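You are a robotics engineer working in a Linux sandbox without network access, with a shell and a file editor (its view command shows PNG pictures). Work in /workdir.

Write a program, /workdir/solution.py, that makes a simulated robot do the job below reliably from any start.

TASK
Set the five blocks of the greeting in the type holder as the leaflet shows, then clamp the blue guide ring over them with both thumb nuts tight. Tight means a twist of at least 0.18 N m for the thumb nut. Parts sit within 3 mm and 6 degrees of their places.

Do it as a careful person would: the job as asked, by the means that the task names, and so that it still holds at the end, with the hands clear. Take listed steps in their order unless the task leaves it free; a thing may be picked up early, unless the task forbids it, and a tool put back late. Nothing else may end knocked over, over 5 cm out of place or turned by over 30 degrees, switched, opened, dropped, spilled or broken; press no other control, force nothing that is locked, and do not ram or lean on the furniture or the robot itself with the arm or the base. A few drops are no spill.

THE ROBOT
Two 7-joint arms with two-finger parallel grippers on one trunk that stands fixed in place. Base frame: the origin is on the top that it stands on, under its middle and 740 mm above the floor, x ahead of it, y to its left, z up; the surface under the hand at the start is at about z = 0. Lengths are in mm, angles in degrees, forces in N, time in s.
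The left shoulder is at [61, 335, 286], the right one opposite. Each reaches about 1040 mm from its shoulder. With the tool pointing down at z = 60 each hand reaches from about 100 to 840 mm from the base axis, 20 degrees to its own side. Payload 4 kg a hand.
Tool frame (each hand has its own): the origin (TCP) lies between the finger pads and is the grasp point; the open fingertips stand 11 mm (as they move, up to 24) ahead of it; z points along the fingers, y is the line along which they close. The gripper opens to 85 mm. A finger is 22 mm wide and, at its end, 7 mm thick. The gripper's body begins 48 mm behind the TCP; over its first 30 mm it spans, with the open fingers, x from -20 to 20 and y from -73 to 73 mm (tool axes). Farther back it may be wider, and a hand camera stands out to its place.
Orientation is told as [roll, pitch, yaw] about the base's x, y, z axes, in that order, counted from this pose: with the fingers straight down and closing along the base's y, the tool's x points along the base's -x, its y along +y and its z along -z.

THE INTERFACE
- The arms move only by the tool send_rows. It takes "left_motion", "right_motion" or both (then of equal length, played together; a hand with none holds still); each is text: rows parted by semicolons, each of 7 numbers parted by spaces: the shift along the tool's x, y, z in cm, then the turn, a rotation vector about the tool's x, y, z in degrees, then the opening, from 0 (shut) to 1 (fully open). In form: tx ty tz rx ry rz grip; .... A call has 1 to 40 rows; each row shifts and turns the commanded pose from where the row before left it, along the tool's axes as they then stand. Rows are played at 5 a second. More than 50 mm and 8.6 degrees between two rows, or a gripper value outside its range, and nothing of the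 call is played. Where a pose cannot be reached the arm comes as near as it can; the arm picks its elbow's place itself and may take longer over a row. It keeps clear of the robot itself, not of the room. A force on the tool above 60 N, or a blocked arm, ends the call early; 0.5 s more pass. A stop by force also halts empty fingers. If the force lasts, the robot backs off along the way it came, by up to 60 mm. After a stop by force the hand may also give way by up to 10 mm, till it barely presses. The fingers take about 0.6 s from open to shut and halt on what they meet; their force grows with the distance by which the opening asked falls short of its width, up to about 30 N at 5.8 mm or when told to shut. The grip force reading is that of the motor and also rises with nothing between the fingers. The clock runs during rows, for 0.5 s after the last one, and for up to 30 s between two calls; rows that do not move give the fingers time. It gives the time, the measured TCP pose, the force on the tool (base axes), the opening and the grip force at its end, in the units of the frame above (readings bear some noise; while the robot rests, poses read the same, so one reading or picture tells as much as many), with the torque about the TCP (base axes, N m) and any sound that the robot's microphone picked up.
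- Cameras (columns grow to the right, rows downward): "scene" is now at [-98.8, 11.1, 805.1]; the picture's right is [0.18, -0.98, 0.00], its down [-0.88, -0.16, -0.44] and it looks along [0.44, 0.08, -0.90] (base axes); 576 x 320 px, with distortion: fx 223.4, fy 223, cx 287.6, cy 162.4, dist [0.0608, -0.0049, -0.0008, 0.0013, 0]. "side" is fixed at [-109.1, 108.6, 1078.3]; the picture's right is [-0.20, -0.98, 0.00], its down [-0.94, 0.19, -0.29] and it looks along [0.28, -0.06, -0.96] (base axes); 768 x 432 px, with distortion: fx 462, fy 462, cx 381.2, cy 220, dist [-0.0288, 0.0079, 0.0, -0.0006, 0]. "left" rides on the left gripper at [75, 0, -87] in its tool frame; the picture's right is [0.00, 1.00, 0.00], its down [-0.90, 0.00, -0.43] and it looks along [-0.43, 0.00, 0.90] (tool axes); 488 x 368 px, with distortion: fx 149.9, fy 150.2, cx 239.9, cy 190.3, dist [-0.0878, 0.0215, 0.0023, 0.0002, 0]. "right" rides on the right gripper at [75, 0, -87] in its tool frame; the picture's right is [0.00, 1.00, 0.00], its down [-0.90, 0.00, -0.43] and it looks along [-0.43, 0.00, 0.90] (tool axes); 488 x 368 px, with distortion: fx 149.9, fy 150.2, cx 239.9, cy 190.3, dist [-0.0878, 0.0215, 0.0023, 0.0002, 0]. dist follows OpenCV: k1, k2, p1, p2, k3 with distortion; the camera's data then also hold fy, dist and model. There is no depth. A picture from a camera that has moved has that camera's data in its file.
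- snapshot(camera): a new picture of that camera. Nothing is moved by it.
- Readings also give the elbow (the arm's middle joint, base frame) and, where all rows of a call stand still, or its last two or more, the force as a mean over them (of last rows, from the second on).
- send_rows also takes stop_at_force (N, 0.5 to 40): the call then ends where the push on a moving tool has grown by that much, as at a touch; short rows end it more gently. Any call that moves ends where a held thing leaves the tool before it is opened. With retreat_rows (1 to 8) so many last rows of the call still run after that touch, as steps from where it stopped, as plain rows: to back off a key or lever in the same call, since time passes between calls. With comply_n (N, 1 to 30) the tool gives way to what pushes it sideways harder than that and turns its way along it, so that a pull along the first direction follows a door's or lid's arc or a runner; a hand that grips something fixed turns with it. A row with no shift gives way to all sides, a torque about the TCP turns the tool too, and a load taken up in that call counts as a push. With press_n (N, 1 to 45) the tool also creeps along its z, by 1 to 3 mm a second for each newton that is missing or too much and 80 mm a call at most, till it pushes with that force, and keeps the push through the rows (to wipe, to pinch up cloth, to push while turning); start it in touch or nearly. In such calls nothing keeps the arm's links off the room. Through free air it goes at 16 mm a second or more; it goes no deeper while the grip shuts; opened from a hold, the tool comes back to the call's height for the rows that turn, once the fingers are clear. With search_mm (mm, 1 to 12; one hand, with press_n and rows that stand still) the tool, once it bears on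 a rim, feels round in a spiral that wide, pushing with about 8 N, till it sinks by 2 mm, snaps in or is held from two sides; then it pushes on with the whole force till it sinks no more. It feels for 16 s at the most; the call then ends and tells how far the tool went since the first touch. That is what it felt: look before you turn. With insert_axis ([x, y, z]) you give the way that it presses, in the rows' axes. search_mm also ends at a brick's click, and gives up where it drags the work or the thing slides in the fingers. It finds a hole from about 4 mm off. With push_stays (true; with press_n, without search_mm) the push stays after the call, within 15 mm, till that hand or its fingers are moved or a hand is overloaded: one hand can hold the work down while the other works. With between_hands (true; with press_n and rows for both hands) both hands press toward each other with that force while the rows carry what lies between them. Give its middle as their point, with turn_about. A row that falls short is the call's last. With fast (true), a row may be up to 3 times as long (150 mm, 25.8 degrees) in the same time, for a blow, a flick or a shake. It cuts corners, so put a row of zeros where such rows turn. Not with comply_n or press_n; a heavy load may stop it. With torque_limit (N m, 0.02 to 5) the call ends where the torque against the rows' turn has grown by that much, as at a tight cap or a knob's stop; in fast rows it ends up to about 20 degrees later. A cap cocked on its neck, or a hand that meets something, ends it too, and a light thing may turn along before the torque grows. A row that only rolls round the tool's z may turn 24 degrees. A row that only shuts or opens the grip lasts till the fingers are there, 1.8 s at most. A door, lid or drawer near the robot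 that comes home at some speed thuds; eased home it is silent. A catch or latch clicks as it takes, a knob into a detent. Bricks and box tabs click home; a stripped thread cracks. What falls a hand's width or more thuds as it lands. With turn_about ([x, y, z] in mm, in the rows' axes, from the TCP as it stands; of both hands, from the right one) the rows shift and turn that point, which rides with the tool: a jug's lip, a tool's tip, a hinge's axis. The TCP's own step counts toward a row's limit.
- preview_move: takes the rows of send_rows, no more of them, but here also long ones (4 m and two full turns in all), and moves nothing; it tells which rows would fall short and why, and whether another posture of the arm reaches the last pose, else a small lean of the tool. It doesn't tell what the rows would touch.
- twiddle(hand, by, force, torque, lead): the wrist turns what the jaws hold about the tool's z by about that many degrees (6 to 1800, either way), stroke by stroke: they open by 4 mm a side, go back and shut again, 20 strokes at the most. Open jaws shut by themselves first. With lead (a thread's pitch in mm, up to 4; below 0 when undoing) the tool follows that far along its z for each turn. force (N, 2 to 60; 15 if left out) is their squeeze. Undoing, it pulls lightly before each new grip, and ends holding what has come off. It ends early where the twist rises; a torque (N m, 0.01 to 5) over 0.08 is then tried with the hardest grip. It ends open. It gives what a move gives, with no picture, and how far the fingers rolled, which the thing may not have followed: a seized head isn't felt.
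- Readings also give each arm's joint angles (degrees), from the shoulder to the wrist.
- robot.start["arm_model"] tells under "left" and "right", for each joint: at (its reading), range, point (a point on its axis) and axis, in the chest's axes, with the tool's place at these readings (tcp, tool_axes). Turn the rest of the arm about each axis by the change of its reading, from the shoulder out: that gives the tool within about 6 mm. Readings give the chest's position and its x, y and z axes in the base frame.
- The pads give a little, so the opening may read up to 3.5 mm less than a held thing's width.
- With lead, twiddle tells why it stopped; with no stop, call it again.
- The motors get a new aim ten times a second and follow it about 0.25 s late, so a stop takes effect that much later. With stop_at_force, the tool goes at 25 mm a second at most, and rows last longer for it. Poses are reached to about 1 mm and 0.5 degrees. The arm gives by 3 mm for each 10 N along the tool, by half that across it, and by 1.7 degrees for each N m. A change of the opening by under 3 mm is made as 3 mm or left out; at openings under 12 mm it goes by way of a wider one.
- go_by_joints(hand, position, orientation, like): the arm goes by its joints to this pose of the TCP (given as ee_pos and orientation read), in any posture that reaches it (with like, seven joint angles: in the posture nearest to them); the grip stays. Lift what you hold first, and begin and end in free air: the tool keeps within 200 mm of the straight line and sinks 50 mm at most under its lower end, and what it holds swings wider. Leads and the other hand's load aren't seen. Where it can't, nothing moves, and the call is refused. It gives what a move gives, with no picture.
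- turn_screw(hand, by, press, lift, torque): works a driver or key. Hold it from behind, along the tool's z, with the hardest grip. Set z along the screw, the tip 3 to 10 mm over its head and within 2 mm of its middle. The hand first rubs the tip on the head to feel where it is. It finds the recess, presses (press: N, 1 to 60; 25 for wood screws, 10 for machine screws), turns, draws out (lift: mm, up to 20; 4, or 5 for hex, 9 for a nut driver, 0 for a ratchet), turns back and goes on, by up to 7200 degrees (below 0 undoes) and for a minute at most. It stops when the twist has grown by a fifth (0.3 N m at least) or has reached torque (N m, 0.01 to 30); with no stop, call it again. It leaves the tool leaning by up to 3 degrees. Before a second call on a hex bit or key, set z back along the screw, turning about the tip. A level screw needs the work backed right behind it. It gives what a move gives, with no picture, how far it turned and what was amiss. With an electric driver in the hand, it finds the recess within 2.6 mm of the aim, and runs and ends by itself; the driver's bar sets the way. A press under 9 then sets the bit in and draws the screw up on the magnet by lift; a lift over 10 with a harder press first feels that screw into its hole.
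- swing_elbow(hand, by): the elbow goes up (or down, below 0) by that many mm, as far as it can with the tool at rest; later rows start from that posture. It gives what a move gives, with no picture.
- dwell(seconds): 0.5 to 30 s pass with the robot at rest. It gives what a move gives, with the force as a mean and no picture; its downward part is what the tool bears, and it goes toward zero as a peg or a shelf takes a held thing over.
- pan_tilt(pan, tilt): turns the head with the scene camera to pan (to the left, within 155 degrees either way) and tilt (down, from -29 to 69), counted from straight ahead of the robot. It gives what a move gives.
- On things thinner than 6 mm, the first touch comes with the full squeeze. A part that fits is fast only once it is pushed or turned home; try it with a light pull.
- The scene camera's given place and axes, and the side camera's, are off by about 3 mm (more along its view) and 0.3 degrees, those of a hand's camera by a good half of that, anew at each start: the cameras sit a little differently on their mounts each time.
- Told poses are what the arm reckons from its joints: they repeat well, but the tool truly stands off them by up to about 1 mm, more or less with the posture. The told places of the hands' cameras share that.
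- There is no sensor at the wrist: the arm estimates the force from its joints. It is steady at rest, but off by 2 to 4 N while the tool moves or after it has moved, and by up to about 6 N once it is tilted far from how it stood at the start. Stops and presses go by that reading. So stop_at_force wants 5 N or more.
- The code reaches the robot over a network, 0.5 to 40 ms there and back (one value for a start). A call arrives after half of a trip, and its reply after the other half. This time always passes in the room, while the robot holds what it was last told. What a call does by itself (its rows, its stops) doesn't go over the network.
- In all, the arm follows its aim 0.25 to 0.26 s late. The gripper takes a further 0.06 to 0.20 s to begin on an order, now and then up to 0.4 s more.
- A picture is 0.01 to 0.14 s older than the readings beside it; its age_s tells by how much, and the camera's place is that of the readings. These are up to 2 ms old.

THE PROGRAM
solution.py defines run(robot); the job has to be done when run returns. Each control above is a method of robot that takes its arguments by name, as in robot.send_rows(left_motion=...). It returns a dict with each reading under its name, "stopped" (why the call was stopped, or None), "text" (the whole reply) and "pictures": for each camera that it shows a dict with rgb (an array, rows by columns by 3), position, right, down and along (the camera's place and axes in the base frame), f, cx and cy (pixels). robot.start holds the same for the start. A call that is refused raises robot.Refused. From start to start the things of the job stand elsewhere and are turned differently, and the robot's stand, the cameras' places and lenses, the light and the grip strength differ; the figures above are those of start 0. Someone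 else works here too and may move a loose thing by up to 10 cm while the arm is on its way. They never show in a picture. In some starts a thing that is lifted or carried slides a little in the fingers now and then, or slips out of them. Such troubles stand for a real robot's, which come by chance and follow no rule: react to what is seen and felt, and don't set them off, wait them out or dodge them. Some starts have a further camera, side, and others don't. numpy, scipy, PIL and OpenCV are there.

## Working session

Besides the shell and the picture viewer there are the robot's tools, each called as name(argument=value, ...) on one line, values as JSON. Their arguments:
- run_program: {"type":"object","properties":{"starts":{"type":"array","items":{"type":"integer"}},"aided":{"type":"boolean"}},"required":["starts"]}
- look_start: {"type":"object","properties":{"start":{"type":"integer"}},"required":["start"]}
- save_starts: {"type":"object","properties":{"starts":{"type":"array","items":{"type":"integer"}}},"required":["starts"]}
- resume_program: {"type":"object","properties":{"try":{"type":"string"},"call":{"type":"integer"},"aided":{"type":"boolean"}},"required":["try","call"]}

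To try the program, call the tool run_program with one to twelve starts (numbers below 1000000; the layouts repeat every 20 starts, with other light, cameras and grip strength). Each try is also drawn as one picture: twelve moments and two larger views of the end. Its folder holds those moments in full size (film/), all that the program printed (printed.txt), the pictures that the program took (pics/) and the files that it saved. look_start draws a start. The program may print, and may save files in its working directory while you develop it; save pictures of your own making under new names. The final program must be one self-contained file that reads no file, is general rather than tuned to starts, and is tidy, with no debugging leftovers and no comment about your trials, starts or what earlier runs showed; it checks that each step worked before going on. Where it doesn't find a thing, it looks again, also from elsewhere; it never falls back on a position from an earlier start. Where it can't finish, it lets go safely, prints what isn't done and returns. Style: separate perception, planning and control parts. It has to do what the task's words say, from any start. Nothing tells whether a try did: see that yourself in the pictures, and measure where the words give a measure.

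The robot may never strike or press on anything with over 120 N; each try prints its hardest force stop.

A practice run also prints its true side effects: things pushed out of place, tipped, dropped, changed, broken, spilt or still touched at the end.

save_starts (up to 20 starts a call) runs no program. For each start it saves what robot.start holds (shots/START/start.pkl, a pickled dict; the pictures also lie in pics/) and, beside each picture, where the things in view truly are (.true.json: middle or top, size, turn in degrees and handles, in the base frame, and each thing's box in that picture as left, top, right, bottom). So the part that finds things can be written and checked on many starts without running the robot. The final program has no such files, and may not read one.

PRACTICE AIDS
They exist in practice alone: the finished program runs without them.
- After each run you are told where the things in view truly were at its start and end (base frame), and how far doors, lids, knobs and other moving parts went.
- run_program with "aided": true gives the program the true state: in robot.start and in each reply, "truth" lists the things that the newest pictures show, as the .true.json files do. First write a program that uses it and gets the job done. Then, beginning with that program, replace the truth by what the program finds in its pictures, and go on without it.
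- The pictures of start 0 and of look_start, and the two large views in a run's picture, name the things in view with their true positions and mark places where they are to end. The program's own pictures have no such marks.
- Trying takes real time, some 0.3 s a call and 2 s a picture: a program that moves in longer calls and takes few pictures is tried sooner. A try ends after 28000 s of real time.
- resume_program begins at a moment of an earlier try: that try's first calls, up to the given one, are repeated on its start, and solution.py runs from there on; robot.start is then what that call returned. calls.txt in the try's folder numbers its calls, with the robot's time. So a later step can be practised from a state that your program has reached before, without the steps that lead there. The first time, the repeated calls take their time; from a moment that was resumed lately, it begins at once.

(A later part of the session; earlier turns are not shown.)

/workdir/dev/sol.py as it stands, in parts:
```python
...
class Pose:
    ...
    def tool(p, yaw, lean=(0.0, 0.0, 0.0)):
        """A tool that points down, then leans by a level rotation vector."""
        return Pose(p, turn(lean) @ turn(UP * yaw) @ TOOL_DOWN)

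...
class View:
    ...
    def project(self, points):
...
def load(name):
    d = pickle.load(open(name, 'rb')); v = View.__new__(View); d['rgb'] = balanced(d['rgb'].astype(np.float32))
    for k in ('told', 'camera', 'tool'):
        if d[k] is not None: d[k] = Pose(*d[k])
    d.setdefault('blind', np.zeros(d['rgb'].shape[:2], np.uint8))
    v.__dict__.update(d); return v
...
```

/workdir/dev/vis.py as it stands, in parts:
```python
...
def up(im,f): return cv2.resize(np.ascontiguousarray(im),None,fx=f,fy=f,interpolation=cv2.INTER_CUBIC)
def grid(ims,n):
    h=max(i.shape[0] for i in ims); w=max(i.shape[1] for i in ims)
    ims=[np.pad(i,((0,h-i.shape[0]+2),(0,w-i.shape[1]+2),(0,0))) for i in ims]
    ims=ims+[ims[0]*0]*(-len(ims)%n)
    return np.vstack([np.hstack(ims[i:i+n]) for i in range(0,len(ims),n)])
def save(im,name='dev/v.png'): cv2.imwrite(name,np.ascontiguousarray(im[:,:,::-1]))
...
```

run_program(starts=[0], aided=true)

```text
start 0: the program ran to its end; ended at 990 s after 600 calls; force stops 0; side effects: none; picture: runs/011_start0/film.png
truly, at the start (base frame, mm): type holder middle [253.0, 108.0, 22.0], turned -79.0 degrees; have type block middle [85.0, 12.0, 12.0], turned 116.0 degrees; shortest type block middle [102.0, 133.0, 12.0], turned 146.0 degrees; day type block middle [405.0, 109.0, 12.0], turned 158.0 degrees; heart type block middle [263.0, 259.0, 12.0], turned -33.0 degrees; lovely type block middle [202.0, 253.0, 12.0], turned -97.0 degrees; guide ring middle [267.0, -141.0, 15.0], turned -101.0 degrees; thumb nut middle [391.0, 19.0, 8.0], turned -101.0 degrees; thumb nut middle [425.0, -51.0, 8.0], turned -15.0 degrees; leaflet middle [572.0, -16.0, 133.0], turned -89.0 degrees; ring rest middle [267.0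, -141.0, 6.0], turned -101.0 degrees
truly, at the end (base frame, mm): type holder middle [253.0, 108.0, 22.0], turned -79.0 degrees; have type block middle [238.0, 114.0, 18.0], turned 100.0 degrees; shortest type block middle [245.0, 88.0, 18.0], turned 101.0 degrees; day type block middle [302.0, 97.0, 27.0], turned 88.0 degrees; heart type block middle [271.0, 95.0, 18.0], turned 101.0 degrees; lovely type block middle [202.0, 253.0, 12.0], turned -97.0 degrees; guide ring middle [267.0, -141.0, 15.0], turned -101.0 degrees; thumb nut middle [391.0, 19.0, 8.0], turned -101.0 degrees; thumb nut middle [425.0, -51.0, 8.0], turned -15.0 degrees; ring rest middle [267.0, -141.0, 6.0], turned -101.0 degrees; leaflet middle [572.0, -16.0, 133.0], turned -89.0 degrees
[ 267.21 -140.66   14.24] yaw -100.60 tilt 0.68 0.9 137
   [574] track nut [ 1.8  1.5 -0. ] 0.092
   [574] track nut [1.6 2.2 0. ] 0.067
   [574] hint unknown [609. 115.  12.] 1 0.52
   [577] view [486. 116. 122.]
   [577] identify [508. -16.  12.] 121 [('a', 0.368)]
   [577] hint unknown [532. 107.  12.] 2 1.39
   [580] view [515.  85. 176.]
   [580] hint unknown [508. -16.  12.] 2 2.7
   [583] view [488. -35. 126.]
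   [583] holder fit [253.78 107.78   0.91] yaw 101.37 tilt 0.30 0.0 0 0
   [583] track nut [ 2.7  1.8 -0. ] 0.083
   [583] track nut [3. 1. 0.] 0.075
   [583] hint unknown [649.  38.  12.] 2 1.17
   [586] view [527.  55. 172.]
   [586] hint ring [ 301. -122.   18.] 1 0.0
   [589] view [ 266. -120.   64.]
   [589] ring fit [ 304.76 -120.15   23.04] yaw -62.21 tilt 3.53 0.09 14
   [589] ring fit [ 267.08 -140.67   14.91] yaw 79.16 tilt 0.99 0.88 110
   [589] track nut [-0.9  0.2  0. ] 0.333
   [589] identify [390.  15.  12.] 717 [('a', 0.239), ('nut', 0.087)]
   [589] hint unknown [208. 208.  12.] 1 1.44
   [592] view [176. 190.  63.]
   [592] holder fit [252.64 109.29  -1.52] yaw 101.38 tilt 0.36 0.81 148 31
   [592] track lovely [-1.4 -1.2  2.9] 0.208
   [592] track heart [  0.9  -1.3 -15. ] 0.308
   [592] identify [202. 255.  12.] 1073 [('lovely', 0.091), ('heart', 0.287)]
   [592] sureness lovely 0.4
   [592] identify [307.  84.  12.] 1259 [('heart', 0.118), ('day', 0.187)]
   [592] sureness heart 0.55
   [592] identify [307.  84.  12.] 1259 [('heart', 0.118), ('day', 0.187)]
   [592] sureness heart 0.55
   [592] identify [307.  84.  12.] 1259 [('heart', 0.118), ('day', 0.187)]
   [592] sureness heart 0.55
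   [592] hint ring [264. -95.  18.] 1 0.0
   [595] view [227. -98.  64.]
   [595] holder fit [253.1  107.8   -1.78] yaw 101.26 tilt 0.37 0.76 81 17
   [595] ring fit [268.17 -83.4   41.53] yaw -108.40 tilt 2.40 0.06 9
   [595] ring fit [ 266.93 -140.73   14.73] yaw 79.03 tilt 0.67 0.99 169
   [595] hint unknown [300. 100.  12.] 1 0.42
   [598] view [265.  91.  64.]
   [598] holder fit [252.9  108.55  -2.55] yaw 101.29 tilt 0.33 0.92 98 15
   [598] holder fit [252.98 108.6   -2.29] yaw 101.52 tilt 0.03 0.93 99 15
   [598] track nut [ 0.4  0.9 -0. ] 0.314
   [598] track heart [0.4 2.3 5. ] 0.259
   [598] identify [389.  23.  12.] 646 [('a', 0.275), ('nut', 0.078)]
   [598] identify [296.  97.  12.] 871 [('day', 0.153), ('heart', 0.159)]
   [598] sureness day 0.14
Not done: day, lovely, ring, nut, nut (no hand can take the day where it lies)
```

```bash
cd /workdir; grep -v "track\|sureness" runs/011_start0/printed.txt | cut -c1-170 | head -230
```

```text
   [6] hint holder [252. 112.   0.] 1 1.85
   [9] view [284.  98.  64.]
   [9] holder fit [252.55 106.64  -2.12] yaw 101.43 tilt 0.02 0.95 186 33
   [9] identify [261. 258.  12.] 775 [('heart', 0.136), ('a', 0.216)]
   [9] hint unknown [406. 112.  12.] 1 4.0
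   [12] view [433.  90.  65.]
   [12] holder fit [252.8  106.99  -1.8 ] yaw 101.44 tilt 0.01 0.89 49 10
   [12] identify [404. 107.  12.] 550 [('day', 0.053), ('heart', 0.23)]
   [12] identify [389.  22.  12.] 661 [('a', 0.193), ('nut', 0.082)]
   [12] hint unknown [426. -46.  12.] 1 2.0
   [15] view [435. -80.  65.]
   [15] holder fit [252.55 106.64  -2.12] yaw 101.43 tilt 0.02 0.0 0 0
   [15] ring fit [279.83 -95.46  19.32] yaw -52.12 tilt 1.25 0.08 12
   [15] ring fit [ 264.82 -141.96   13.94] yaw -100.60 tilt 0.04 0.99 137
   [15] identify [558.   8.  12.] 570 [('a', 0.43), ('heart', 0.333)]
   [15] identify [423. -50.  12.] 574 [('heart', 0.329), ('nut', 0.081)]
   [15] identify [ 318. -121.   12.] 102 []
   [15] identify [558.   8.  12.] 570 [('a', 0.43), ('heart', 0.333)]
   [15] identify [ 318. -121.   12.] 102 []
   [15] hint unknown [ 318. -121.   12.] 1 1.02
   [18] view [ 328. -156.   65.]
   [18] holder fit [252.55 106.64  -2.12] yaw 101.43 tilt 0.02 0.0 0 0
   [18] ring fit [ 265.54 -141.34   15.57] yaw -100.80 tilt 0.47 0.79 126
   [18] hint unknown [98. 15. 12.] 1 1.98
   [21] view [128.  -3.  64.]
   [21] holder fit [251.38 106.53  -2.25] yaw 101.41 tilt 0.02 0.84 56 11
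   [21] identify [100. 131.  12.] 520 [('a', 0.112), ('heart', 0.273)]
   [21] identify [84. 16. 12.] 389 [('have', 0.28), ('heart', 0.277)]
   [21] identify [84. 16. 12.] 389 [('have', 0.28), ('heart', 0.277)]
   [21] hint unknown [84. 16. 12.] 1 2.48
   [24] view [115.   0.  65.]
   [24] holder fit [251.84 106.53  -2.23] yaw 101.92 tilt 0.03 0.85 52 11
   [24] identify [80. 23. 12.] 187 [('a', 0.234), ('heart', 0.254)]
   [24] hint unknown [192. 223.  12.] 1 3.0
   [27] view [220. 203.  64.]
   [27] holder fit [250.3  106.69  -1.96] yaw 100.31 tilt 0.02 0.89 47 10
   [27] holder fit [248.39 107.53  -0.23] yaw 99.47 tilt 0.01 0.91 48 10
   [27] identify [201. 253.  12.] 1074 [('lovely', 0.091), ('heart', 0.252)]
   [27] identify [101. 132.  12.] 514 [('a', 0.103), ('heart', 0.272)]
   [27] hint unknown [248. 237.  12.] 1 2.0
   [30] view [273. 215.  64.]
   [30] holder fit [252.12 107.09  -2.41] yaw 101.55 tilt 0.02 0.97 77 24
   [30] hint unknown [382. 122.  12.] 1 0.84
   [33] view [401.  93.  65.]
   [33] holder fit [251.53 106.76  -2.59] yaw 101.48 tilt 0.06 0.91 100 26
   [33] identify [403. 108.  12.] 620 [('day', 0.058), ('heart', 0.238)]
   [33] identify [388.  23.  12.] 698 [('a', 0.219), ('heart', 0.207), ('nut', 0.073)]
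   [33] hint unknown [558.   8.  12.] 1 0.81
   [36] view [441. -18.  70.]
   [36] identify [516.  15.  12.] 217 [('a', 0.297), ('heart', 0.255)]
   [36] identify [429. -48.  12.] 506 [('a', 0.169)]
   [36] identify [516.  15.  12.] 217 [('a', 0.297), ('heart', 0.255)]
   [36] hint unknown [ 314. -165.   12.] 1 1.05
   [39] view [ 280. -171.   65.]
   [39] ring fit [288.57 -88.5   17.42] yaw 98.55 tilt 2.40 0.06 10
   [39] ring fit [ 266.21 -138.9    14.38] yaw 79.21 tilt 0.21 0.92 128
   [39] hint unknown [106. 136.  12.] 1 2.1
   [42] view [ 90. 106.  64.]
   [42] holder fit [250.98 109.14  -2.69] yaw 101.45 tilt 0.12 0.91 118 25
   [42] identify [ 99. 133.  12.] 329 [('a', 0.062), ('heart', 0.16)]
   [42] hint unknown [516.  15.  12.] 1 0.67
   [45] view [409. -13.  65.]
   [45] identify [522.   5.  12.] 301 [('a', 0.528), ('heart', 0.333), ('nut', 0.363)]
   [45] identify [426. -47.  12.] 630 [('a', 0.142)]
   [45] identify [522.   5.  12.] 301 [('a', 0.528), ('heart', 0.333), ('nut', 0.363)]
   [45] identify [432. -55.  12.] 71 [('a', 0.158)]
   [45] identify [522.   5.  12.] 301 [('a', 0.528), ('heart', 0.333), ('nut', 0.363)]
   [45] hint unknown [532. 107.  12.] 1 1.39
   [48] view [429.  68.  64.]
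   [48] hint unknown [106. 133.  12.] 1 3.0
   [51] view [ 90. 102.  65.]
   [51] holder fit [250.76 108.91  -2.83] yaw 101.44 tilt 0.19 0.95 122 25
   [51] identify [ 99. 133.  12.] 316 [('a', 0.061), ('heart', 0.235)]
   [51] hint ring [ 268. -108.   18.] 1 0.0
   [54] view [ 236. -122.   65.]
   [54] holder fit [251.29 110.28  -2.31] yaw 101.68 tilt 0.20 0.84 61 14
   [54] ring fit [ 268.09 -111.39   20.67] yaw -83.18 tilt 7.40 0.11 20
   [54] ring fit [ 265.85 -139.1    15.11] yaw -101.09 tilt 0.80 0.99 151
   [54] hint unknown [ 121. -767.   12.] 1 0.91
   [57] elbow [  98. -562.  635.] [ 162.2 -553.   627.9]
   [58] view [ 127. -732.   64.]
   [58] hint unknown [ -93. -127.   12.] 1 0.95
   [64] elbow [ -49. -219.  677.] [ -93.9 -260.1  672.1]
   [65] view [-111. -157.   65.]
   [65] hint unknown [ 139. -778.   12.] 1 0.43
   [69] elbow [ 120. -573.  624.] [  70. -586.  620.]
   [70] view [ 168. -759.   66.]
   [74] hint unknown [426. -46.  12.] 1 2.0
   [77] elbow [ 249. -166.  624.] [ 287.1 -209.1  618.9]
   [78] view [392. -42.  64.]
   [78] ring fit [ 266.29 -139.22   17.99] yaw -101.22 tilt 0.00 0.0 0
   [78] ring fit [283.84 -87.91  18.  ] yaw -151.37 tilt 0.00 0.0 0
   [78] identify [532.  37.  12.] 373 [('a', 0.499), ('heart', 0.39), ('nut', 0.389)]
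   [78] identify [425. -48.  12.] 594 [('a', 0.174), ('heart', 0.226), ('nut', 0.103)]
   [78] identify [532.  37.  12.] 373 [('a', 0.499), ('heart', 0.39), ('nut', 0.389)]
   [78] hint unknown [532.  37.  12.] 1 0.71
   [81] view [421.  51.  65.]
   [81] identify [516. -14.  12.] 252 [('a', 0.417), ('heart', 0.334)]
   [81] hint unknown [516. -14.  12.] 1 0.31
   [84] view [470. -14.  75.]
   [84] identify [504.  27.  12.] 108 [('a', 0.518)]
   [84] hint unknown [504.  27.  12.] 1 0.4
   [87] view [433.  35.  65.]
   [87] identify [509.  -6.  12.] 194 [('a', 0.488)]
   [87] hint unknown [ -72. -307.   12.] 1 0.88
   [91] view [-104. -335.   77.]
   [91] hint unknown [-103. -221.   12.] 1 0.46
   [94] view [-172. -236.   66.]
   [94] hint ring [ 287. -165.   18.] 1 0.0
   [98] view [ 266. -136.   64.]
   [98] ring fit [ 277.77 -165.44    8.29] yaw -123.34 tilt 4.87 0.11 18
   [98] ring fit [ 268.33 -139.65   15.13] yaw 79.09 tilt 0.61 0.94 152
   [98] identify [422. -53.  12.] 786 [('day', 0.302), ('nut', 0.086)]
   [98] hint unknown [353. 571.  12.] 1 0.39
   [101] view [300. 501.  74.]
   [101] hint unknown [125. 581.  12.] 1 0.4
   [104] view [186. 527.  86.]
   [104] hint unknown [248. 237.  12.] 2 2.0
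   [107] elbow [183. -21. 543.] [229.  -37.9 536.9]
   [108] view [281. 226.  64.]
   [108] holder fit [252.71 106.58  -2.36] yaw 101.38 tilt 0.15 0.94 128 26
   [108] hint ring [277. -90.  18.] 1 0.0
   [111] view [ 303. -114.   64.]
   [111] holder fit [252.09 106.88  -2.27] yaw 101.49 tilt 0.15 0.93 42 10
   [111] ring fit [ 266.05 -142.13   14.57] yaw -100.91 tilt 0.51 0.99 149
   [111] identify [385.  16.  12.] 724 [('nut', 0.089)]
   [111] identify [418. -52.  12.] 776 [('day', 0.279), ('nut', 0.09)]
   [111] hint unknown [395.  94.  12.] 1 2.0
   [114] view [421.  72.  63.]
   [114] holder fit [252.59 106.73  -1.76] yaw 101.48 tilt 0.13 0.95 60 11
   [114] hint unknown [649.  38.  12.] 1 0.81
   [117] view [528.  54. 173.]
   [117] hint unknown [606.  28.  12.] 1 0.64
   [120] view [489.  44. 115.]
   [120] hint unknown [ 500. -202.   12.] 1 0.35
   [123] view [ 438. -168.   65.]
   [123] hint unknown [ -65. -439.   12.] 1 0.42
   [126] elbow [ -45. -444.  677.] [  -6.2 -480.8  673.1]
   [127] view [ -40. -450.   75.]
   [127] hint unknown [78. -2. 12.] 1 1.0
   [131] view [ 91. -34.  65.]
   [131] holder fit [250.53 107.33  -2.32] yaw 101.88 tilt 0.14 0.91 68 12
   [131] identify [83. 12. 12.] 574 [('have', 0.066), ('day', 0.082)]
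   [131] hint unknown [409. -47.  12.] 1 1.65
   [134] view [392. -78.  64.]
   [134] holder fit [250.98 108.71  -2.09] yaw 101.42 tilt 0.14 0.93 50 11
   [134] ring fit [ 265.1  -141.4    17.99] yaw -100.81 tilt 0.00 0.0 0
   [134] ring fit [ 291.98 -142.78   26.24] yaw -137.08 tilt 0.82 0.25 7
   [134] identify [390.  20.  12.] 594 [('a', 0.176), ('nut', 0.327)]
   [134] identify [423. -49.  12.] 570 [('nut', 0.086)]
   [134] hint unknown [-84. -77.  12.] 1 0.8
   [134] no way to [-56.72 -98.46  65.01] yaw 142.21 tilt 180.00
   [134] no way to [-114.78  -94.36   65.01] yaw 29.71 tilt 180.00
   [134] no way to [ -29.06 -119.9   105.01] yaw 142.21 tilt 180.00
   [134] no way to [-83.06 -72.19  65.01] yaw -105.29 tilt 180.00
   [134] no way to [-89.2  -75.69  65.01] yaw -15.29 tilt 180.00
   [134] no way to [ -79.21 -171.     71.14] yaw 96.50 tilt 165.00
   [138] no way to [-166.08   -3.36   65.01] yaw -42.03 tilt 180.00
   [142] elbow [ 25.  59. 606.] [ 65.9  53.9 603.2]
   [143] view [  -2. -151.   65.]
   [143] hint unknown [-100.   43.   12.] 1 0.74
   [143] no way to [-91.99 112.45  65.01] yaw -96.65 tilt 180.00
   [143] no way to [-169.62   51.02   65.01] yaw -6.65 tilt 180.00
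   [143] no way to [-91.99 112.45 105.01] yaw -96.65 tilt 180.00
   [143] no way to [-143.52   97.81  105.01] yaw -51.65 tilt 180.00
   [143] no way to [-95.85 136.95  71.14] yaw -95.93 tilt 165.00
   [143] no way to [-116.87   63.64  114.6 ] yaw -73.15 tilt 165.00
   [145] no way to [-148.95   -7.21   65.01] yaw 45.73 tilt 180.00
   [145] no way to [-164.21   28.34   76.57] yaw 1.43 tilt 165.00
   [145] no way to [-176.87  -35.85  105.01] yaw 45.73 tilt 180.00
   [150] elbow [ 10. -69. 612.] [ 59.1 -59.1 608.1]
   [151] view [ -5.  99. 117.]
   [151] hint unknown [102. 130.  12.] 1 1.0
   [154] view [137. 127.  64.]
   [154] holder fit [251.76 109.65  -2.36] yaw 107.02 tilt 0.15 0.83 5 0
   [154] identify [102. 131.  12.] 336 [('a', 0.054), ('heart', 0.27)]
   [154] hint unknown [216. -92.  12.] 1 1.01
   [157] view [ 246. -110.   64.]
   [157] holder fit [251.79 106.69  -2.32] yaw 101.68 tilt 0.14 0.97 58 13
   [157] ring fit [ 238.09 -151.84   36.27] yaw -65.68 tilt 6.02 0.13 15
   [157] ring fit [ 266.25 -142.5    13.58] yaw -100.55 tilt 0.84 0.97 102
   [157] identify [ 226. -107.   12.] 137 [('heart', 0.259), ('a', 0.226)]
   [157] identify [ 217. -157.   12.] 101 [('a', 0.266), ('heart', 0.294)]
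   [157] identify [ 258. -144.   12.] 406 []
   [157] hint unknown [382.  15.  12.] 1 1.0
   [162] view [407.  -8.  66.]
   [162] holder fit [252.7  106.56  -2.  ] yaw 101.21 tilt 0.13 0.86 42 9
   [162] ring fit [ 265.7  -142.77   14.13] yaw -100.64 tilt 0.54 0.92 140
   [162] identify [388.  19.  12.] 559 [('nut', 0.079)]
   [162] leaflet [475.14 -21.02  -0.  ] yaw -89.38 tilt 0.00
   [162] thing holder [252.71 106.58  -2.36] yaw 101.38 tilt 0.15 True inf
   [162] thing heart [260.99 257.95  11.47] yaw -32.79 tilt 0.01 True 1.67
   [162] thing unknown [557.54   8.21  12.  ] yaw 0.00 tilt 0.00 False 0.81
   [162] thing unknown [ 318.35 -120.79   12.  ] yaw 0.00 tilt 0.00 False 1.64
   [162] thing unknown [247.57 237.    12.  ] yaw 0.00 tilt 0.00 False 2.0
   [162] thing lovely [202.   251.94  11.39] yaw -97.53 tilt 0.01 True 1.53
   [162] thing unknown [381.9  121.55  12.  ] yaw 0.00 tilt 0.00 False 1.8
   [162] thing day [402.3  105.97  11.44] yaw 158.17 tilt 0.02 True 2.01
   [162] thing unknown [509.37  -5.99  12.  ] yaw 0.00 tilt 0.00 False 1.99
   [162] thing unknown [ 313.71 -165.22   12.  ] yaw 0.00 tilt 0.00 False 2.47
   [162] thing unknown [532.2  106.64  12.  ] yaw 0.00 tilt 0.00 False 1.39
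   [162] thing unknown [531.98  36.58  12.  ] yaw 0.00 tilt 0.00 False 0.71
   [162] thing unknown [515.63 -13.97  12.  ] yaw 0.00 tilt 0.00 False 0.31
   [162] thing unknown [-103.05 -221.14   12.  ] yaw 0.00 tilt 0.00 False 0.46
   [162] thing unknown [503.94  26.85  12.  ] yaw 0.00 tilt 0.00 False 0.4
   [162] thing unknown [394.57  94.05  12.  ] yaw 0.00 tilt 0.00 False 2.0
   [162] thing unknown [649.05  37.68  12.  ] yaw 0.00 tilt 0.00 False 0.81
   [162] thing unknown [605.99  28.08  12.  ] yaw 0.00 tilt 0.00 False 0.64
   [162] thing unknown [ 499.78 -202.49   12.  ] yaw 0.00 tilt 0.00 False 0.35
   [162] thing unknown [ 16.09 603.1   12.  ] yaw 0.00 tilt 0.00 False 0.89
   [162] thing unknown [-100.09   42.92   12.  ] yaw 0.00 tilt 0.00 False 0.74
   [162] thing have [83.85 14.05 11.48] yaw 114.92 tilt 0.00 True 0.59
   [162] thing nut [421.18 -48.81   7.48] yaw 0.00 tilt 0.00 True 0.0
   [162] thing a [100.25 131.45  11.5 ] yaw 147.34 tilt 0.00 True 0.48
   [162] thing unknown [ 226.08 -106.62   12.  ] yaw 0.00 tilt 0.00 False 1.75
   [162] thing unknown [ 216.93 -156.57   12.  ] yaw 0.00 tilt 0.00 False 0.55
   [162] thing unknown [ 257.7  -144.13   12.  ] yaw 0.00 tilt 0.00 False 0.51
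   [162] thing ring [ 268.19 -138.36   17.99] yaw -100.79 tilt 0.01 True 0.0
   [162] thing rest [ 268.19 -138.36    0.  ] yaw -100.79 tilt 0.00 False 0.0
   [162] thing nut [388.17  18.78   7.49] yaw 0.00 tilt 0.00 True 0.0
== checkpoint 162 ['a'] real 302
   [165] view [284.  93.  66.]
   [165] holder fit [252.31 106.63  -2.32] yaw 101.40 tilt 0.14 0.97 195 33
   [168] view [237.  75.  65.]
   [168] holder fit [251.11 108.94  -2.67] yaw 101.48 tilt 0.18 0.88 179 32
   [168] identify [403. 110.  12.] 751 [('day', 0.102), ('heart', 0.327)]
   [168] identify [385.  25.  12.] 759 [('a', 0.298), ('nut', 0.079)]
   [171] elbow [149. -76. 609.] [105.1 -59.  605. ]
   [172] view [218. 124.  65.]
   [172] holder fit [253.13 110.33  -2.53] yaw 101.39 tilt 0.17 0.88 178 31
```

View /workdir/runs/011_start0/film.png

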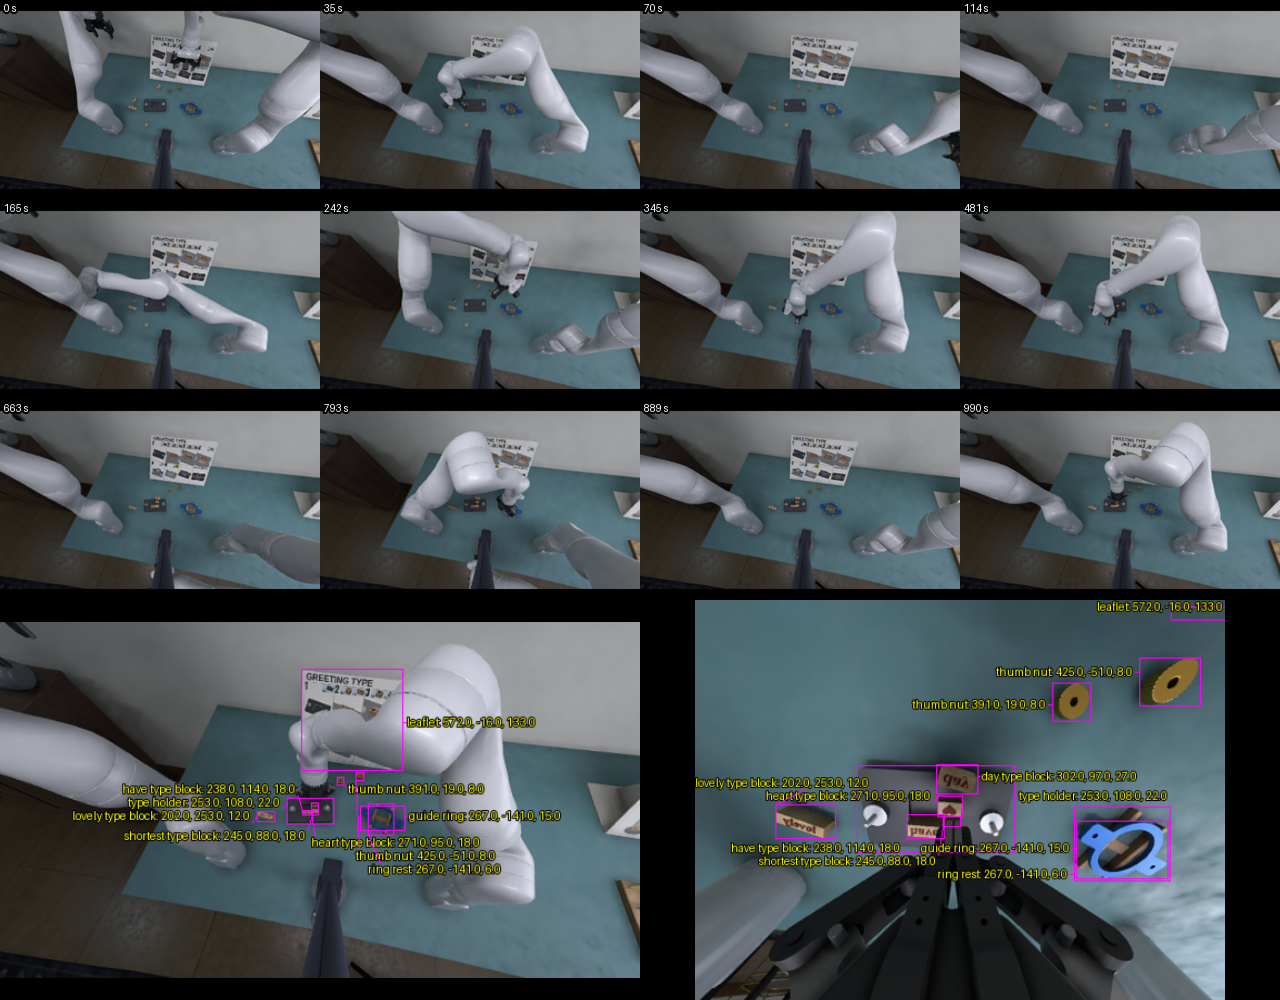

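```bash
cd /workdir; awk '/== checkpoint 162/,0' runs/011_start0/printed.txt | grep -v "track\|sureness\|identify\|ring fit" | cut -c1-190 | head -190
```

```text
== checkpoint 162 ['a'] real 302
   [165] view [284.  93.  66.]
   [165] holder fit [252.31 106.63  -2.32] yaw 101.40 tilt 0.14 0.97 195 33
   [168] view [237.  75.  65.]
   [168] holder fit [251.11 108.94  -2.67] yaw 101.48 tilt 0.18 0.88 179 32
   [171] elbow [149. -76. 609.] [105.1 -59.  605. ]
   [172] view [218. 124.  65.]
   [172] holder fit [253.13 110.33  -2.53] yaw 101.39 tilt 0.17 0.88 178 31
   [172] mount [ 0.62  1.35  0.09 -0.17 -0.12 -0.  ] [252.8  108.48  -2.53] yaw 101.40 tilt 0.18 0.89 544
   [172] move a right True [104.25 133.66  11.5 ] yaw -27.15 tilt 0.00 [242.62  88.01  14.9 ] yaw 101.40 tilt 0.18
   [176] view [103. 134.  79.]
   [176] holder fit [252.21 108.59  -2.83] yaw 101.11 tilt 0.16 0.9 62 11
   [176] holder fit [251.3  107.7   -1.03] yaw 101.10 tilt 0.07 0.84 58 11
   [176] move a right True [103.51 132.3   11.5 ] yaw 147.37 tilt 0.00 [242.62  88.01  14.9 ] yaw 101.40 tilt 0.18
   [180] view [103. 132.  79.]
   [180] holder fit [252.8  108.48  -2.53] yaw 101.40 tilt 0.18 0.0 0 0
   [183] grip a 14.0 [-0.3 -0.4  0.9  0.1 -0.1  0.3]
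   [184] in hand a [ 1.46 -0.23 -0.   -0.    0.    0.94] 0.179
   [189] view [250.  52.  90.]
   [189] holder fit [252.78 108.38  -2.26] yaw 101.39 tilt 0.19 0.98 176 35
   [189] in hand a [ 1.38  0.01  0.    0.   -0.    0.11] 0.142
Trying again: the a has slid in the fingers
   [194] view [159.  59.  91.]
   [194] holder fit [252.79 108.55  -2.44] yaw 101.59 tilt 0.22 0.93 151 25
   [196] set down a -0.2
   [200] view [159.  58.  78.]
   [200] holder fit [252.79 108.32  -2.34] yaw 101.46 tilt 0.22 0.95 154 25
   [200] move a right True [159.47  62.49  11.5 ] yaw 90.35 tilt 0.00 [242.61  87.84  15.07] yaw 101.46 tilt 0.22
   [204] view [159.  62.  77.]
   [204] holder fit [252.82 108.52  -2.43] yaw 101.48 tilt 0.26 0.93 150 26
   [207] grip a 14.0 [-0.7 -0.1 -0.2 -0.   0.1  0.3]
   [208] in hand a [ 0.05 -0.06  0.   -0.   -0.   -0.79] 0.198
   [213] view [249.  54.  88.]
   [213] holder fit [252.98 108.64  -2.56] yaw 101.41 tilt 0.27 0.93 171 34
   [213] in hand a [-0.14  0.09  0.01 -0.   -0.    0.55] 0.189
   [216] settle [-0.28 -0.7   0.05  0.14 -0.15 -0.13]
   [218] height 8.8 [ 2.9 -2.5  8.8]
   [219] pushed [ 2.   0.4 10.1] [1.4, 4.0, -0.4]
   [223] view [241.  87.  78.]
   [223] holder fit [252.89 108.65  -2.34] yaw 101.45 tilt 0.27 0.91 146 33
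== checkpoint 223 ['have'] real 375
   [225] move have right False [86.5  15.46 11.47] yaw 115.41 tilt 0.01 [160.   60.   11.5] yaw 115.41 tilt 0.00
   [229] view [85. 15. 75.]
   [229] holder fit [252.97 108.31  -2.34] yaw 101.11 tilt 0.27 1.0 8 0
   [232] grip have 36.0 [-0.3 -0.1  0.2  0.1  0.2  0. ]
   [233] in hand have [ 0.32  0.06  0.03  0.   -0.   -1.26] 0.214
   [238] view [159.  60.  84.]
   [238] holder fit [252.66 108.4   -2.64] yaw 101.50 tilt 0.24 0.91 185 32
   [240] set down have -0.2
   [244] view [158.  60.  76.]
   [244] holder fit [252.51 108.4   -2.57] yaw 101.48 tilt 0.20 0.91 177 31
   [244] move have right True [158.72  61.07  11.49] yaw 115.53 tilt 0.00 [236.97 114.39  14.92] yaw 101.48 tilt 0.20
   [248] view [158.  61.  77.]
   [248] holder fit [252.72 108.43  -2.37] yaw 101.37 tilt 0.20 0.94 98 17
   [248] holder fit [250.96 107.79  -0.46] yaw 101.12 tilt 0.04 0.96 99 17
   [251] grip have 14.0 [-0.7  0.1 -0.1 -0.1  0.   0.1]
   [252] in hand have [ 0.92 -0.05  0.01  0.    0.    0.17] 0.169
   [254] STOP stopped in row 4 (right hand): the held thing left the tool; the commanded pose is now the measured one
Trying again: stopped in row 4 (right hand): the held thing left the tool; the commanded pose is now the measured one
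   [254] hint unknown [155.  62.   0.] 1 2.0
   [257] view [173.  31.  64.]
   [257] holder fit [252.87 108.56  -2.36] yaw 101.42 tilt 0.23 0.98 118 25
   [257] move have right True [154.72  60.33  11.49] yaw 111.25 tilt 0.00 [237.33 114.55  15.13] yaw 101.42 tilt 0.23
   [261] view [154.  60.  77.]
   [261] holder fit [252.83 108.75  -2.38] yaw 101.55 tilt 0.25 0.96 115 22
   [264] grip have 14.0 [ 0.1 -0.7 -0.1 -0.1  0.2 -0. ]
   [265] in hand have [ 1.04 -0.05  0.02 -0.    0.    0.32] 0.157
   [270] view [245.  79.  89.]
   [270] holder fit [252.69 108.3   -2.19] yaw 101.41 tilt 0.26 0.88 138 36
   [270] in hand have [ 0.11 -0.01  0.01  0.    0.    0.37] 0.134
   [272] settle [0.28 0.25 0.45 0.04 0.25 0.  ]
   [274] height 30.7 [ 1.4 -2.4 30.7]
Trying again: a block caught on its neighbour
   [279] view [139. 118.  89.]
   [279] holder fit [252.7  108.77  -2.33] yaw 101.80 tilt 0.27 0.95 84 18
   [279] holder fit [251.23 108.85  -0.51] yaw 101.46 tilt 0.03 0.91 79 17
   [281] set down have -0.0
   [285] view [140. 118.  77.]
   [285] holder fit [252.49 108.61  -2.11] yaw 101.49 tilt 0.26 0.99 87 17
   [285] holder fit [251.12 108.7   -0.46] yaw 101.22 tilt 0.03 0.95 83 16
   [285] move have right True [139.81 118.83  11.5 ] yaw 90.29 tilt 0.00 [237.14 114.28  15.3 ] yaw 101.41 tilt 0.26
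   [289] view [140. 118.  78.]
   [289] holder fit [252.41 108.6   -2.04] yaw 101.44 tilt 0.26 0.97 84 17
   [289] holder fit [251.11 108.69  -0.53] yaw 101.18 tilt 0.03 0.95 83 17
   [292] grip have 14.0 [-0.3 -0.8  0.  -0.  -0.  -0.2]
   [293] in hand have [ 1.63 -0.11  0.01  0.    0.    0.63] 0.154
   [298] view [244.  77.  89.]
   [298] holder fit [252.58 108.49  -2.33] yaw 101.48 tilt 0.26 0.93 151 36
   [298] in hand have [ 0.28  0.02  0.01 -0.    0.    0.  ] 0.145
   [301] settle [-0.31  0.07 -0.    0.02 -0.06  0.01]
   [303] height 30.6 [ 2.2 -2.7 30.6]
Trying again: a block caught on its neighbour
   [308] view [139. 117.  89.]
   [308] holder fit [252.59 108.43  -2.28] yaw 101.48 tilt 0.26 0.94 83 18
   [308] holder fit [251.22 108.53  -0.56] yaw 101.19 tilt 0.03 0.9 78 16
   [310] set down have -0.0
   [314] view [139. 117.  78.]
   [314] holder fit [252.64 108.65  -2.39] yaw 101.41 tilt 0.28 0.99 87 17
   [314] holder fit [250.98 108.73  -0.45] yaw 101.04 tilt 0.03 0.94 82 16
   [314] move have right True [139.26 118.32  11.5 ] yaw 90.33 tilt 0.00 [237.03 114.45  15.17] yaw 101.48 tilt 0.26
   [318] view [138. 117.  78.]
   [318] holder fit [252.71 108.55  -2.24] yaw 101.54 tilt 0.28 0.98 87 18
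   [318] holder fit [251.14 108.62  -0.4 ] yaw 101.20 tilt 0.03 0.93 82 16
   [321] grip have 14.0 [-0.3 -1.1  0.  -0.1 -0.1  0.4]
   [322] in hand have [ 1.95 -0.15  0.02 -0.    0.    0.36] 0.15
   [327] view [244.  78.  89.]
   [327] holder fit [252.84 108.44  -2.3 ] yaw 101.55 tilt 0.27 0.95 155 36
   [327] in hand have [ 0.15  0.07  0.01 -0.    0.   -0.03] 0.139
   [330] settle [-0.19 -0.17 -0.07  0.02 -0.06 -0.22]
   [331] height 16.6 [ 2.6 -2.5 16.6]
   [334] height 8.6 [ 2.8 -2.4  8.6]
   [335] pushed [2.8 0.1 9.5] [2.5, -0.3, 0.4]
   [339] view [236. 114.  78.]
   [339] holder fit [252.84 108.38  -2.24] yaw 101.44 tilt 0.27 0.95 114 33
== checkpoint 339 ['heart'] real 531
   [339] move heart right False [261.77 257.98  11.45] yaw -32.80 tilt 0.01 [340.  180.   11.5] yaw -32.80 tilt 0.00
   [343] view [261. 257.  76.]
   [343] holder fit [250.51 108.65  -2.24] yaw 98.69 tilt 0.27 1.0 6 2
   [346] grip heart 22.8 [ 0.5 -0.3 -1.  -0.1  0.3  0.3]
   [347] in hand heart [ 0.91 -0.02  0.02 -0.   -0.   -0.88] 0.202
   [352] view [339. 179.  83.]
   [352] holder fit [252.84 108.38  -2.24] yaw 101.44 tilt 0.27 0.0 0 0
   [354] set down heart -0.2
   [358] view [339. 179.  77.]
   [358] holder fit [252.84 108.38  -2.24] yaw 101.44 tilt 0.27 0.0 0 0
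   [360] move heart right True [338.95 179.78  11.5 ] yaw -33.77 tilt 0.00 [269.6   95.89  15.24] yaw 101.44 tilt 0.27
   [364] view [338. 180.  77.]
   [364] holder fit [253.11 108.81  -1.92] yaw 101.66 tilt 0.23 0.95 76 14
   [364] holder fit [254.9  109.93  -0.35] yaw 101.60 tilt 0.02 0.95 76 14
   [367] grip heart 14.0 [-0.1 -0.4  0.8  0.1  0.1  0.1]
   [368] in hand heart [ 1.58 -0.12  0.01 -0.   -0.    0.16] 0.157
   [373] view [277.  59.  90.]
   [373] holder fit [252.75 108.32  -2.59] yaw 101.39 tilt 0.28 0.84 149 32
   [373] in hand heart [-0.21  0.09  0.01 -0.   -0.    0.21] 0.171
   [375] settle [-0.26  0.45  0.32 -0.16 -0.1  -0.04]
   [377] height 8.5 [2.3 2.1 8.5]
   [378] pushed [ 2.  -0.2  9.8] [-1.9, 7.2, 0.5]
   [382] view [272.  92.  77.]
   [382] holder fit [252.59 108.54  -2.3 ] yaw 101.38 tilt 0.30 0.89 145 33
== checkpoint 382 ['day'] real 603
   [384] move day right True [400.61 110.89  11.48] yaw 158.24 tilt 0.01 [264.01 122.49  15.29] yaw 101.38 tilt 0.30
   [388] elbow [247. -89. 575.] [ 282.1 -116.   571.9]
   [389] view [401. 111.  78.]
   [389] holder fit [253.86 108.65  -2.43] yaw 101.18 tilt 0.29 0.93 69 24
   [392] grip day 14.0 [-0.2 -0.4 -0.4  0.1  0.1 -0. ]
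   [393] in hand day [ 0.44 -0.25  0.02 -0.   -0.    0.94] 0.142
   [398] view [273.  87.  88.]
   [398] holder fit [253.11 108.31  -1.99] yaw 101.48 tilt 0.30 0.85 132 34
   [398] in hand day [ 0.84  0.08  0.01  0.    0.   -0.44] 0.149
   [400] settle [ 0.42  0.45  0.54  0.13  0.04 -0.12]
   [402] height 30.7 [ 2.4  2.2 30.7]
Trying again: a block caught on its neighbour
   [407] view [359. 118.  88.]
   [407] holder fit [254.06 108.53  -1.94] yaw 101.46 tilt 0.30 0.99 76 23
   [408] set down day -0.2
   [412] view [359. 118.  78.]
   [412] holder fit [254.45 108.58  -2.03] yaw 101.83 tilt 0.30 0.96 76 23
   [412] move day right True [359.06 119.3   11.5 ] yaw 60.33 tilt 0.00 [265.77 122.62  15.56] yaw 101.83 tilt 0.30
   [416] view [359. 119.  77.]
   [416] holder fit [254.21 108.5   -2.17] yaw 101.64 tilt 0.30 0.93 76 21
   [419] grip day 14.0 [-0.6 -0.4 -0.3 -0.1 -0.1  0.1]
   [420] in hand day [ 1.57 -0.06  0.   -0.    0.    0.13] 0.133
   [425] view [272.  86.  88.]
   [425] holder fit [252.91 108.26  -1.76] yaw 101.46 tilt 0.31 0.88 137 36
   [425] in hand day [ 0.23 -0.1   0.01 -0.    0.    0.51] 0.143
   [427] settle [ 0.06  0.61  1.04  0.09 -0.16 -0.  ]
   [429] height 30.6 [ 2.1  2.1 30.6]
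Trying again: a block caught on its neighbour
   [434] view [359. 118.  88.]
   [434] holder fit [254.39 108.71  -1.9 ] yaw 101.71 tilt 0.32 0.97 75 23
   [436] set down day -0.0
   [440] view [358. 117.  78.]
   [440] holder fit [254.41 108.62  -1.89] yaw 101.60 tilt 0.32 0.95 75 23
   [440] move day right True [358.7  119.05  11.5 ] yaw 60.50 tilt 0.00 [265.78 122.61  15.7 ] yaw 101.60 tilt 0.32
   [444] view [358. 119.  77.]
   [444] holder fit [254.24 108.71  -2.34] yaw 101.59 tilt 0.33 0.91 75 22
   [447] grip day 14.0 [-0.1 -0.6 -0.4  0.   0.1 -0.2]
   [448] in hand day [ 1.26 -0.05  0.01  0.    0.    0.16] 0.137
   [452] STOP stopped in row 8 (right hand): the held thing left the tool; the commanded pose is now the measured one
Trying again: stopped in row 8 (right hand): the held thing left the tool; the commanded pose is now the measured one
   [452] hint unknown [279.  90.   0.] 1 2.0
   [455] view [290.  56.  64.]
   [455] holder fit [252.86 108.26  -2.58] yaw 101.36 tilt 0.32 0.82 161 29
   [455] hint unknown [403. -42.  12.] 1 14.0
   [458] view [399. -77.  65.]
   [458] holder fit [253.37 108.38  -2.22] yaw 101.18 tilt 0.31 0.93 39 8
   [458] hint unknown [ 258. -144.   12.] 1 1.45
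   [461] view [ 256. -180.   65.]
   [461] holder fit [252.86 108.26  -2.58] yaw 101.36 tilt 0.32 0.0 0 0
   [461] hint unknown [ -92. -170.   12.] 1 1.45
```

```bash
cd /workdir; cat > dev/pv.py <<'E'
from sol import *
from vis import *
import sys
run_=sys.argv[1]; ims=[]
import glob
d=glob.glob('runs/%s*'%run_)[0]
for n in sys.argv[2:]:
    v=load(f'{d}/v{int(n):03d}.pkl'); im=np.clip(v.rgb*1.15,0,255).astype(np.uint8).copy(); cv2.putText(im,n,(5,20),0,0.6,(255,255,0),1); ims.append(im)
save(grid(ims,3))
E
python3 dev/pv.py 011 21 24 36 45 134 455; ls runs/011_start0/pics | head -20; ls runs/011_start0/pics | wc -l
```

```text
000_left.json
000_left.png
000_right.json
000_right.png
000_scene.json
000_scene.png
000_side.json
000_side.png
006_scene.json
006_scene.png
007_side.json
007_side.png
011_right.json
011_right.png
014_right.json
014_right.png
018_right.json
018_right.png
021_right.json
021_right.png
288
```

View /workdir/dev/v.png

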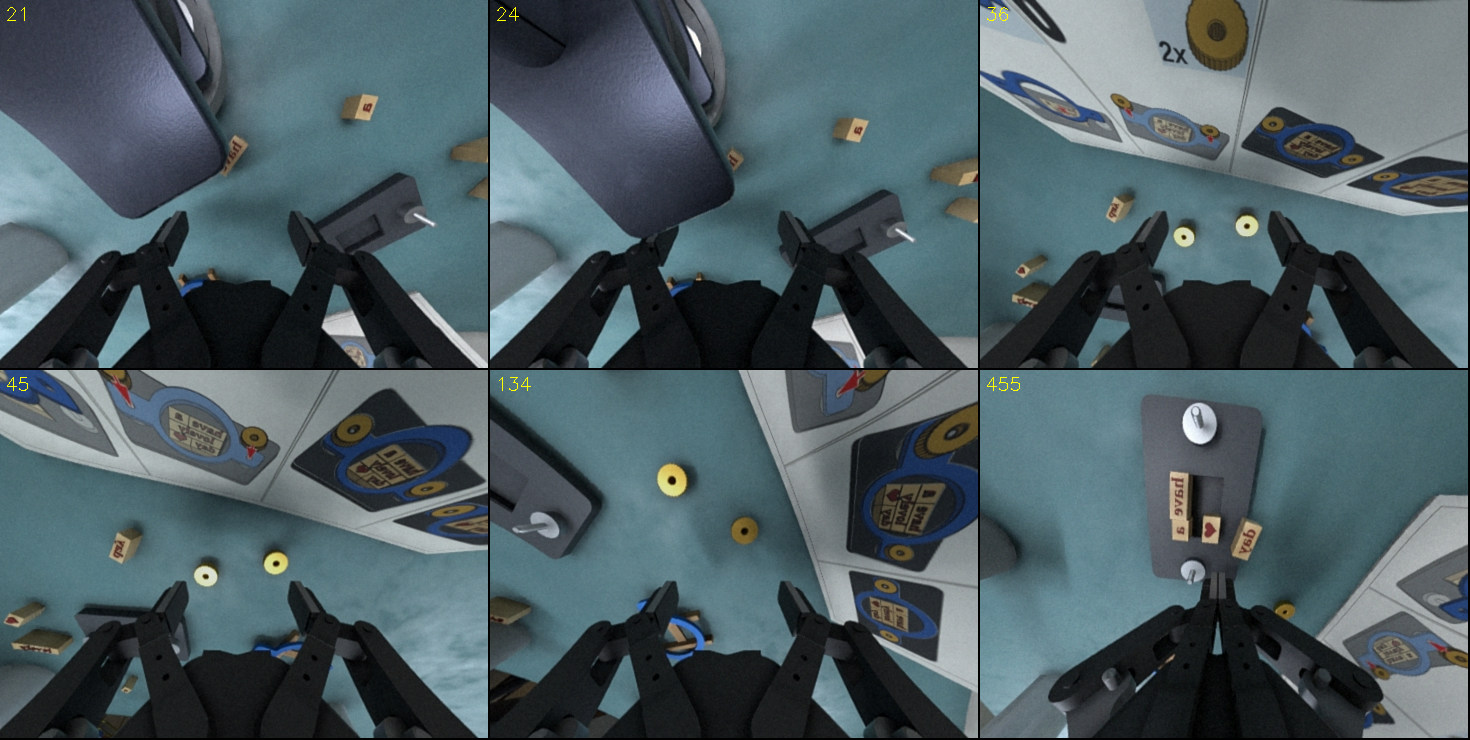

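```bash
cd /workdir; cat > dev/pz.py <<'E'
from sol import *
from vis import *
import sys,glob
# pz.py run n:u,v,half ...   (u,v default: the TCP)
d=glob.glob('runs/%s*'%sys.argv[1])[0]; ims=[]
for a in sys.argv[2:]:
    n,*r=a.split(':'); v=load(f'{d}/v{int(n):03d}.pkl')
    if r: u,w,h=map(int,r[0].split(','))
    else: u,w=v.project(v.tool([0,0,24])).astype(int); h=60
    im=np.clip(np.pad(v.rgb,((200,200),(200,200),(0,0)))*1.2,0,255).astype(np.uint8)[w+200-h:w+200+h,u+200-h:u+200+h]
    im=up(im,360/(2*h)); cv2.putText(im,n,(5,20),0,0.6,(255,255,0),1); ims.append(im)
save(grid(ims,4))
E
python3 dev/pz.py 011 189 213 238 270 352 373 455:250,150,60 598:245,190,60 592:245,130,70 223 339 382
```

```text
(no output)
```

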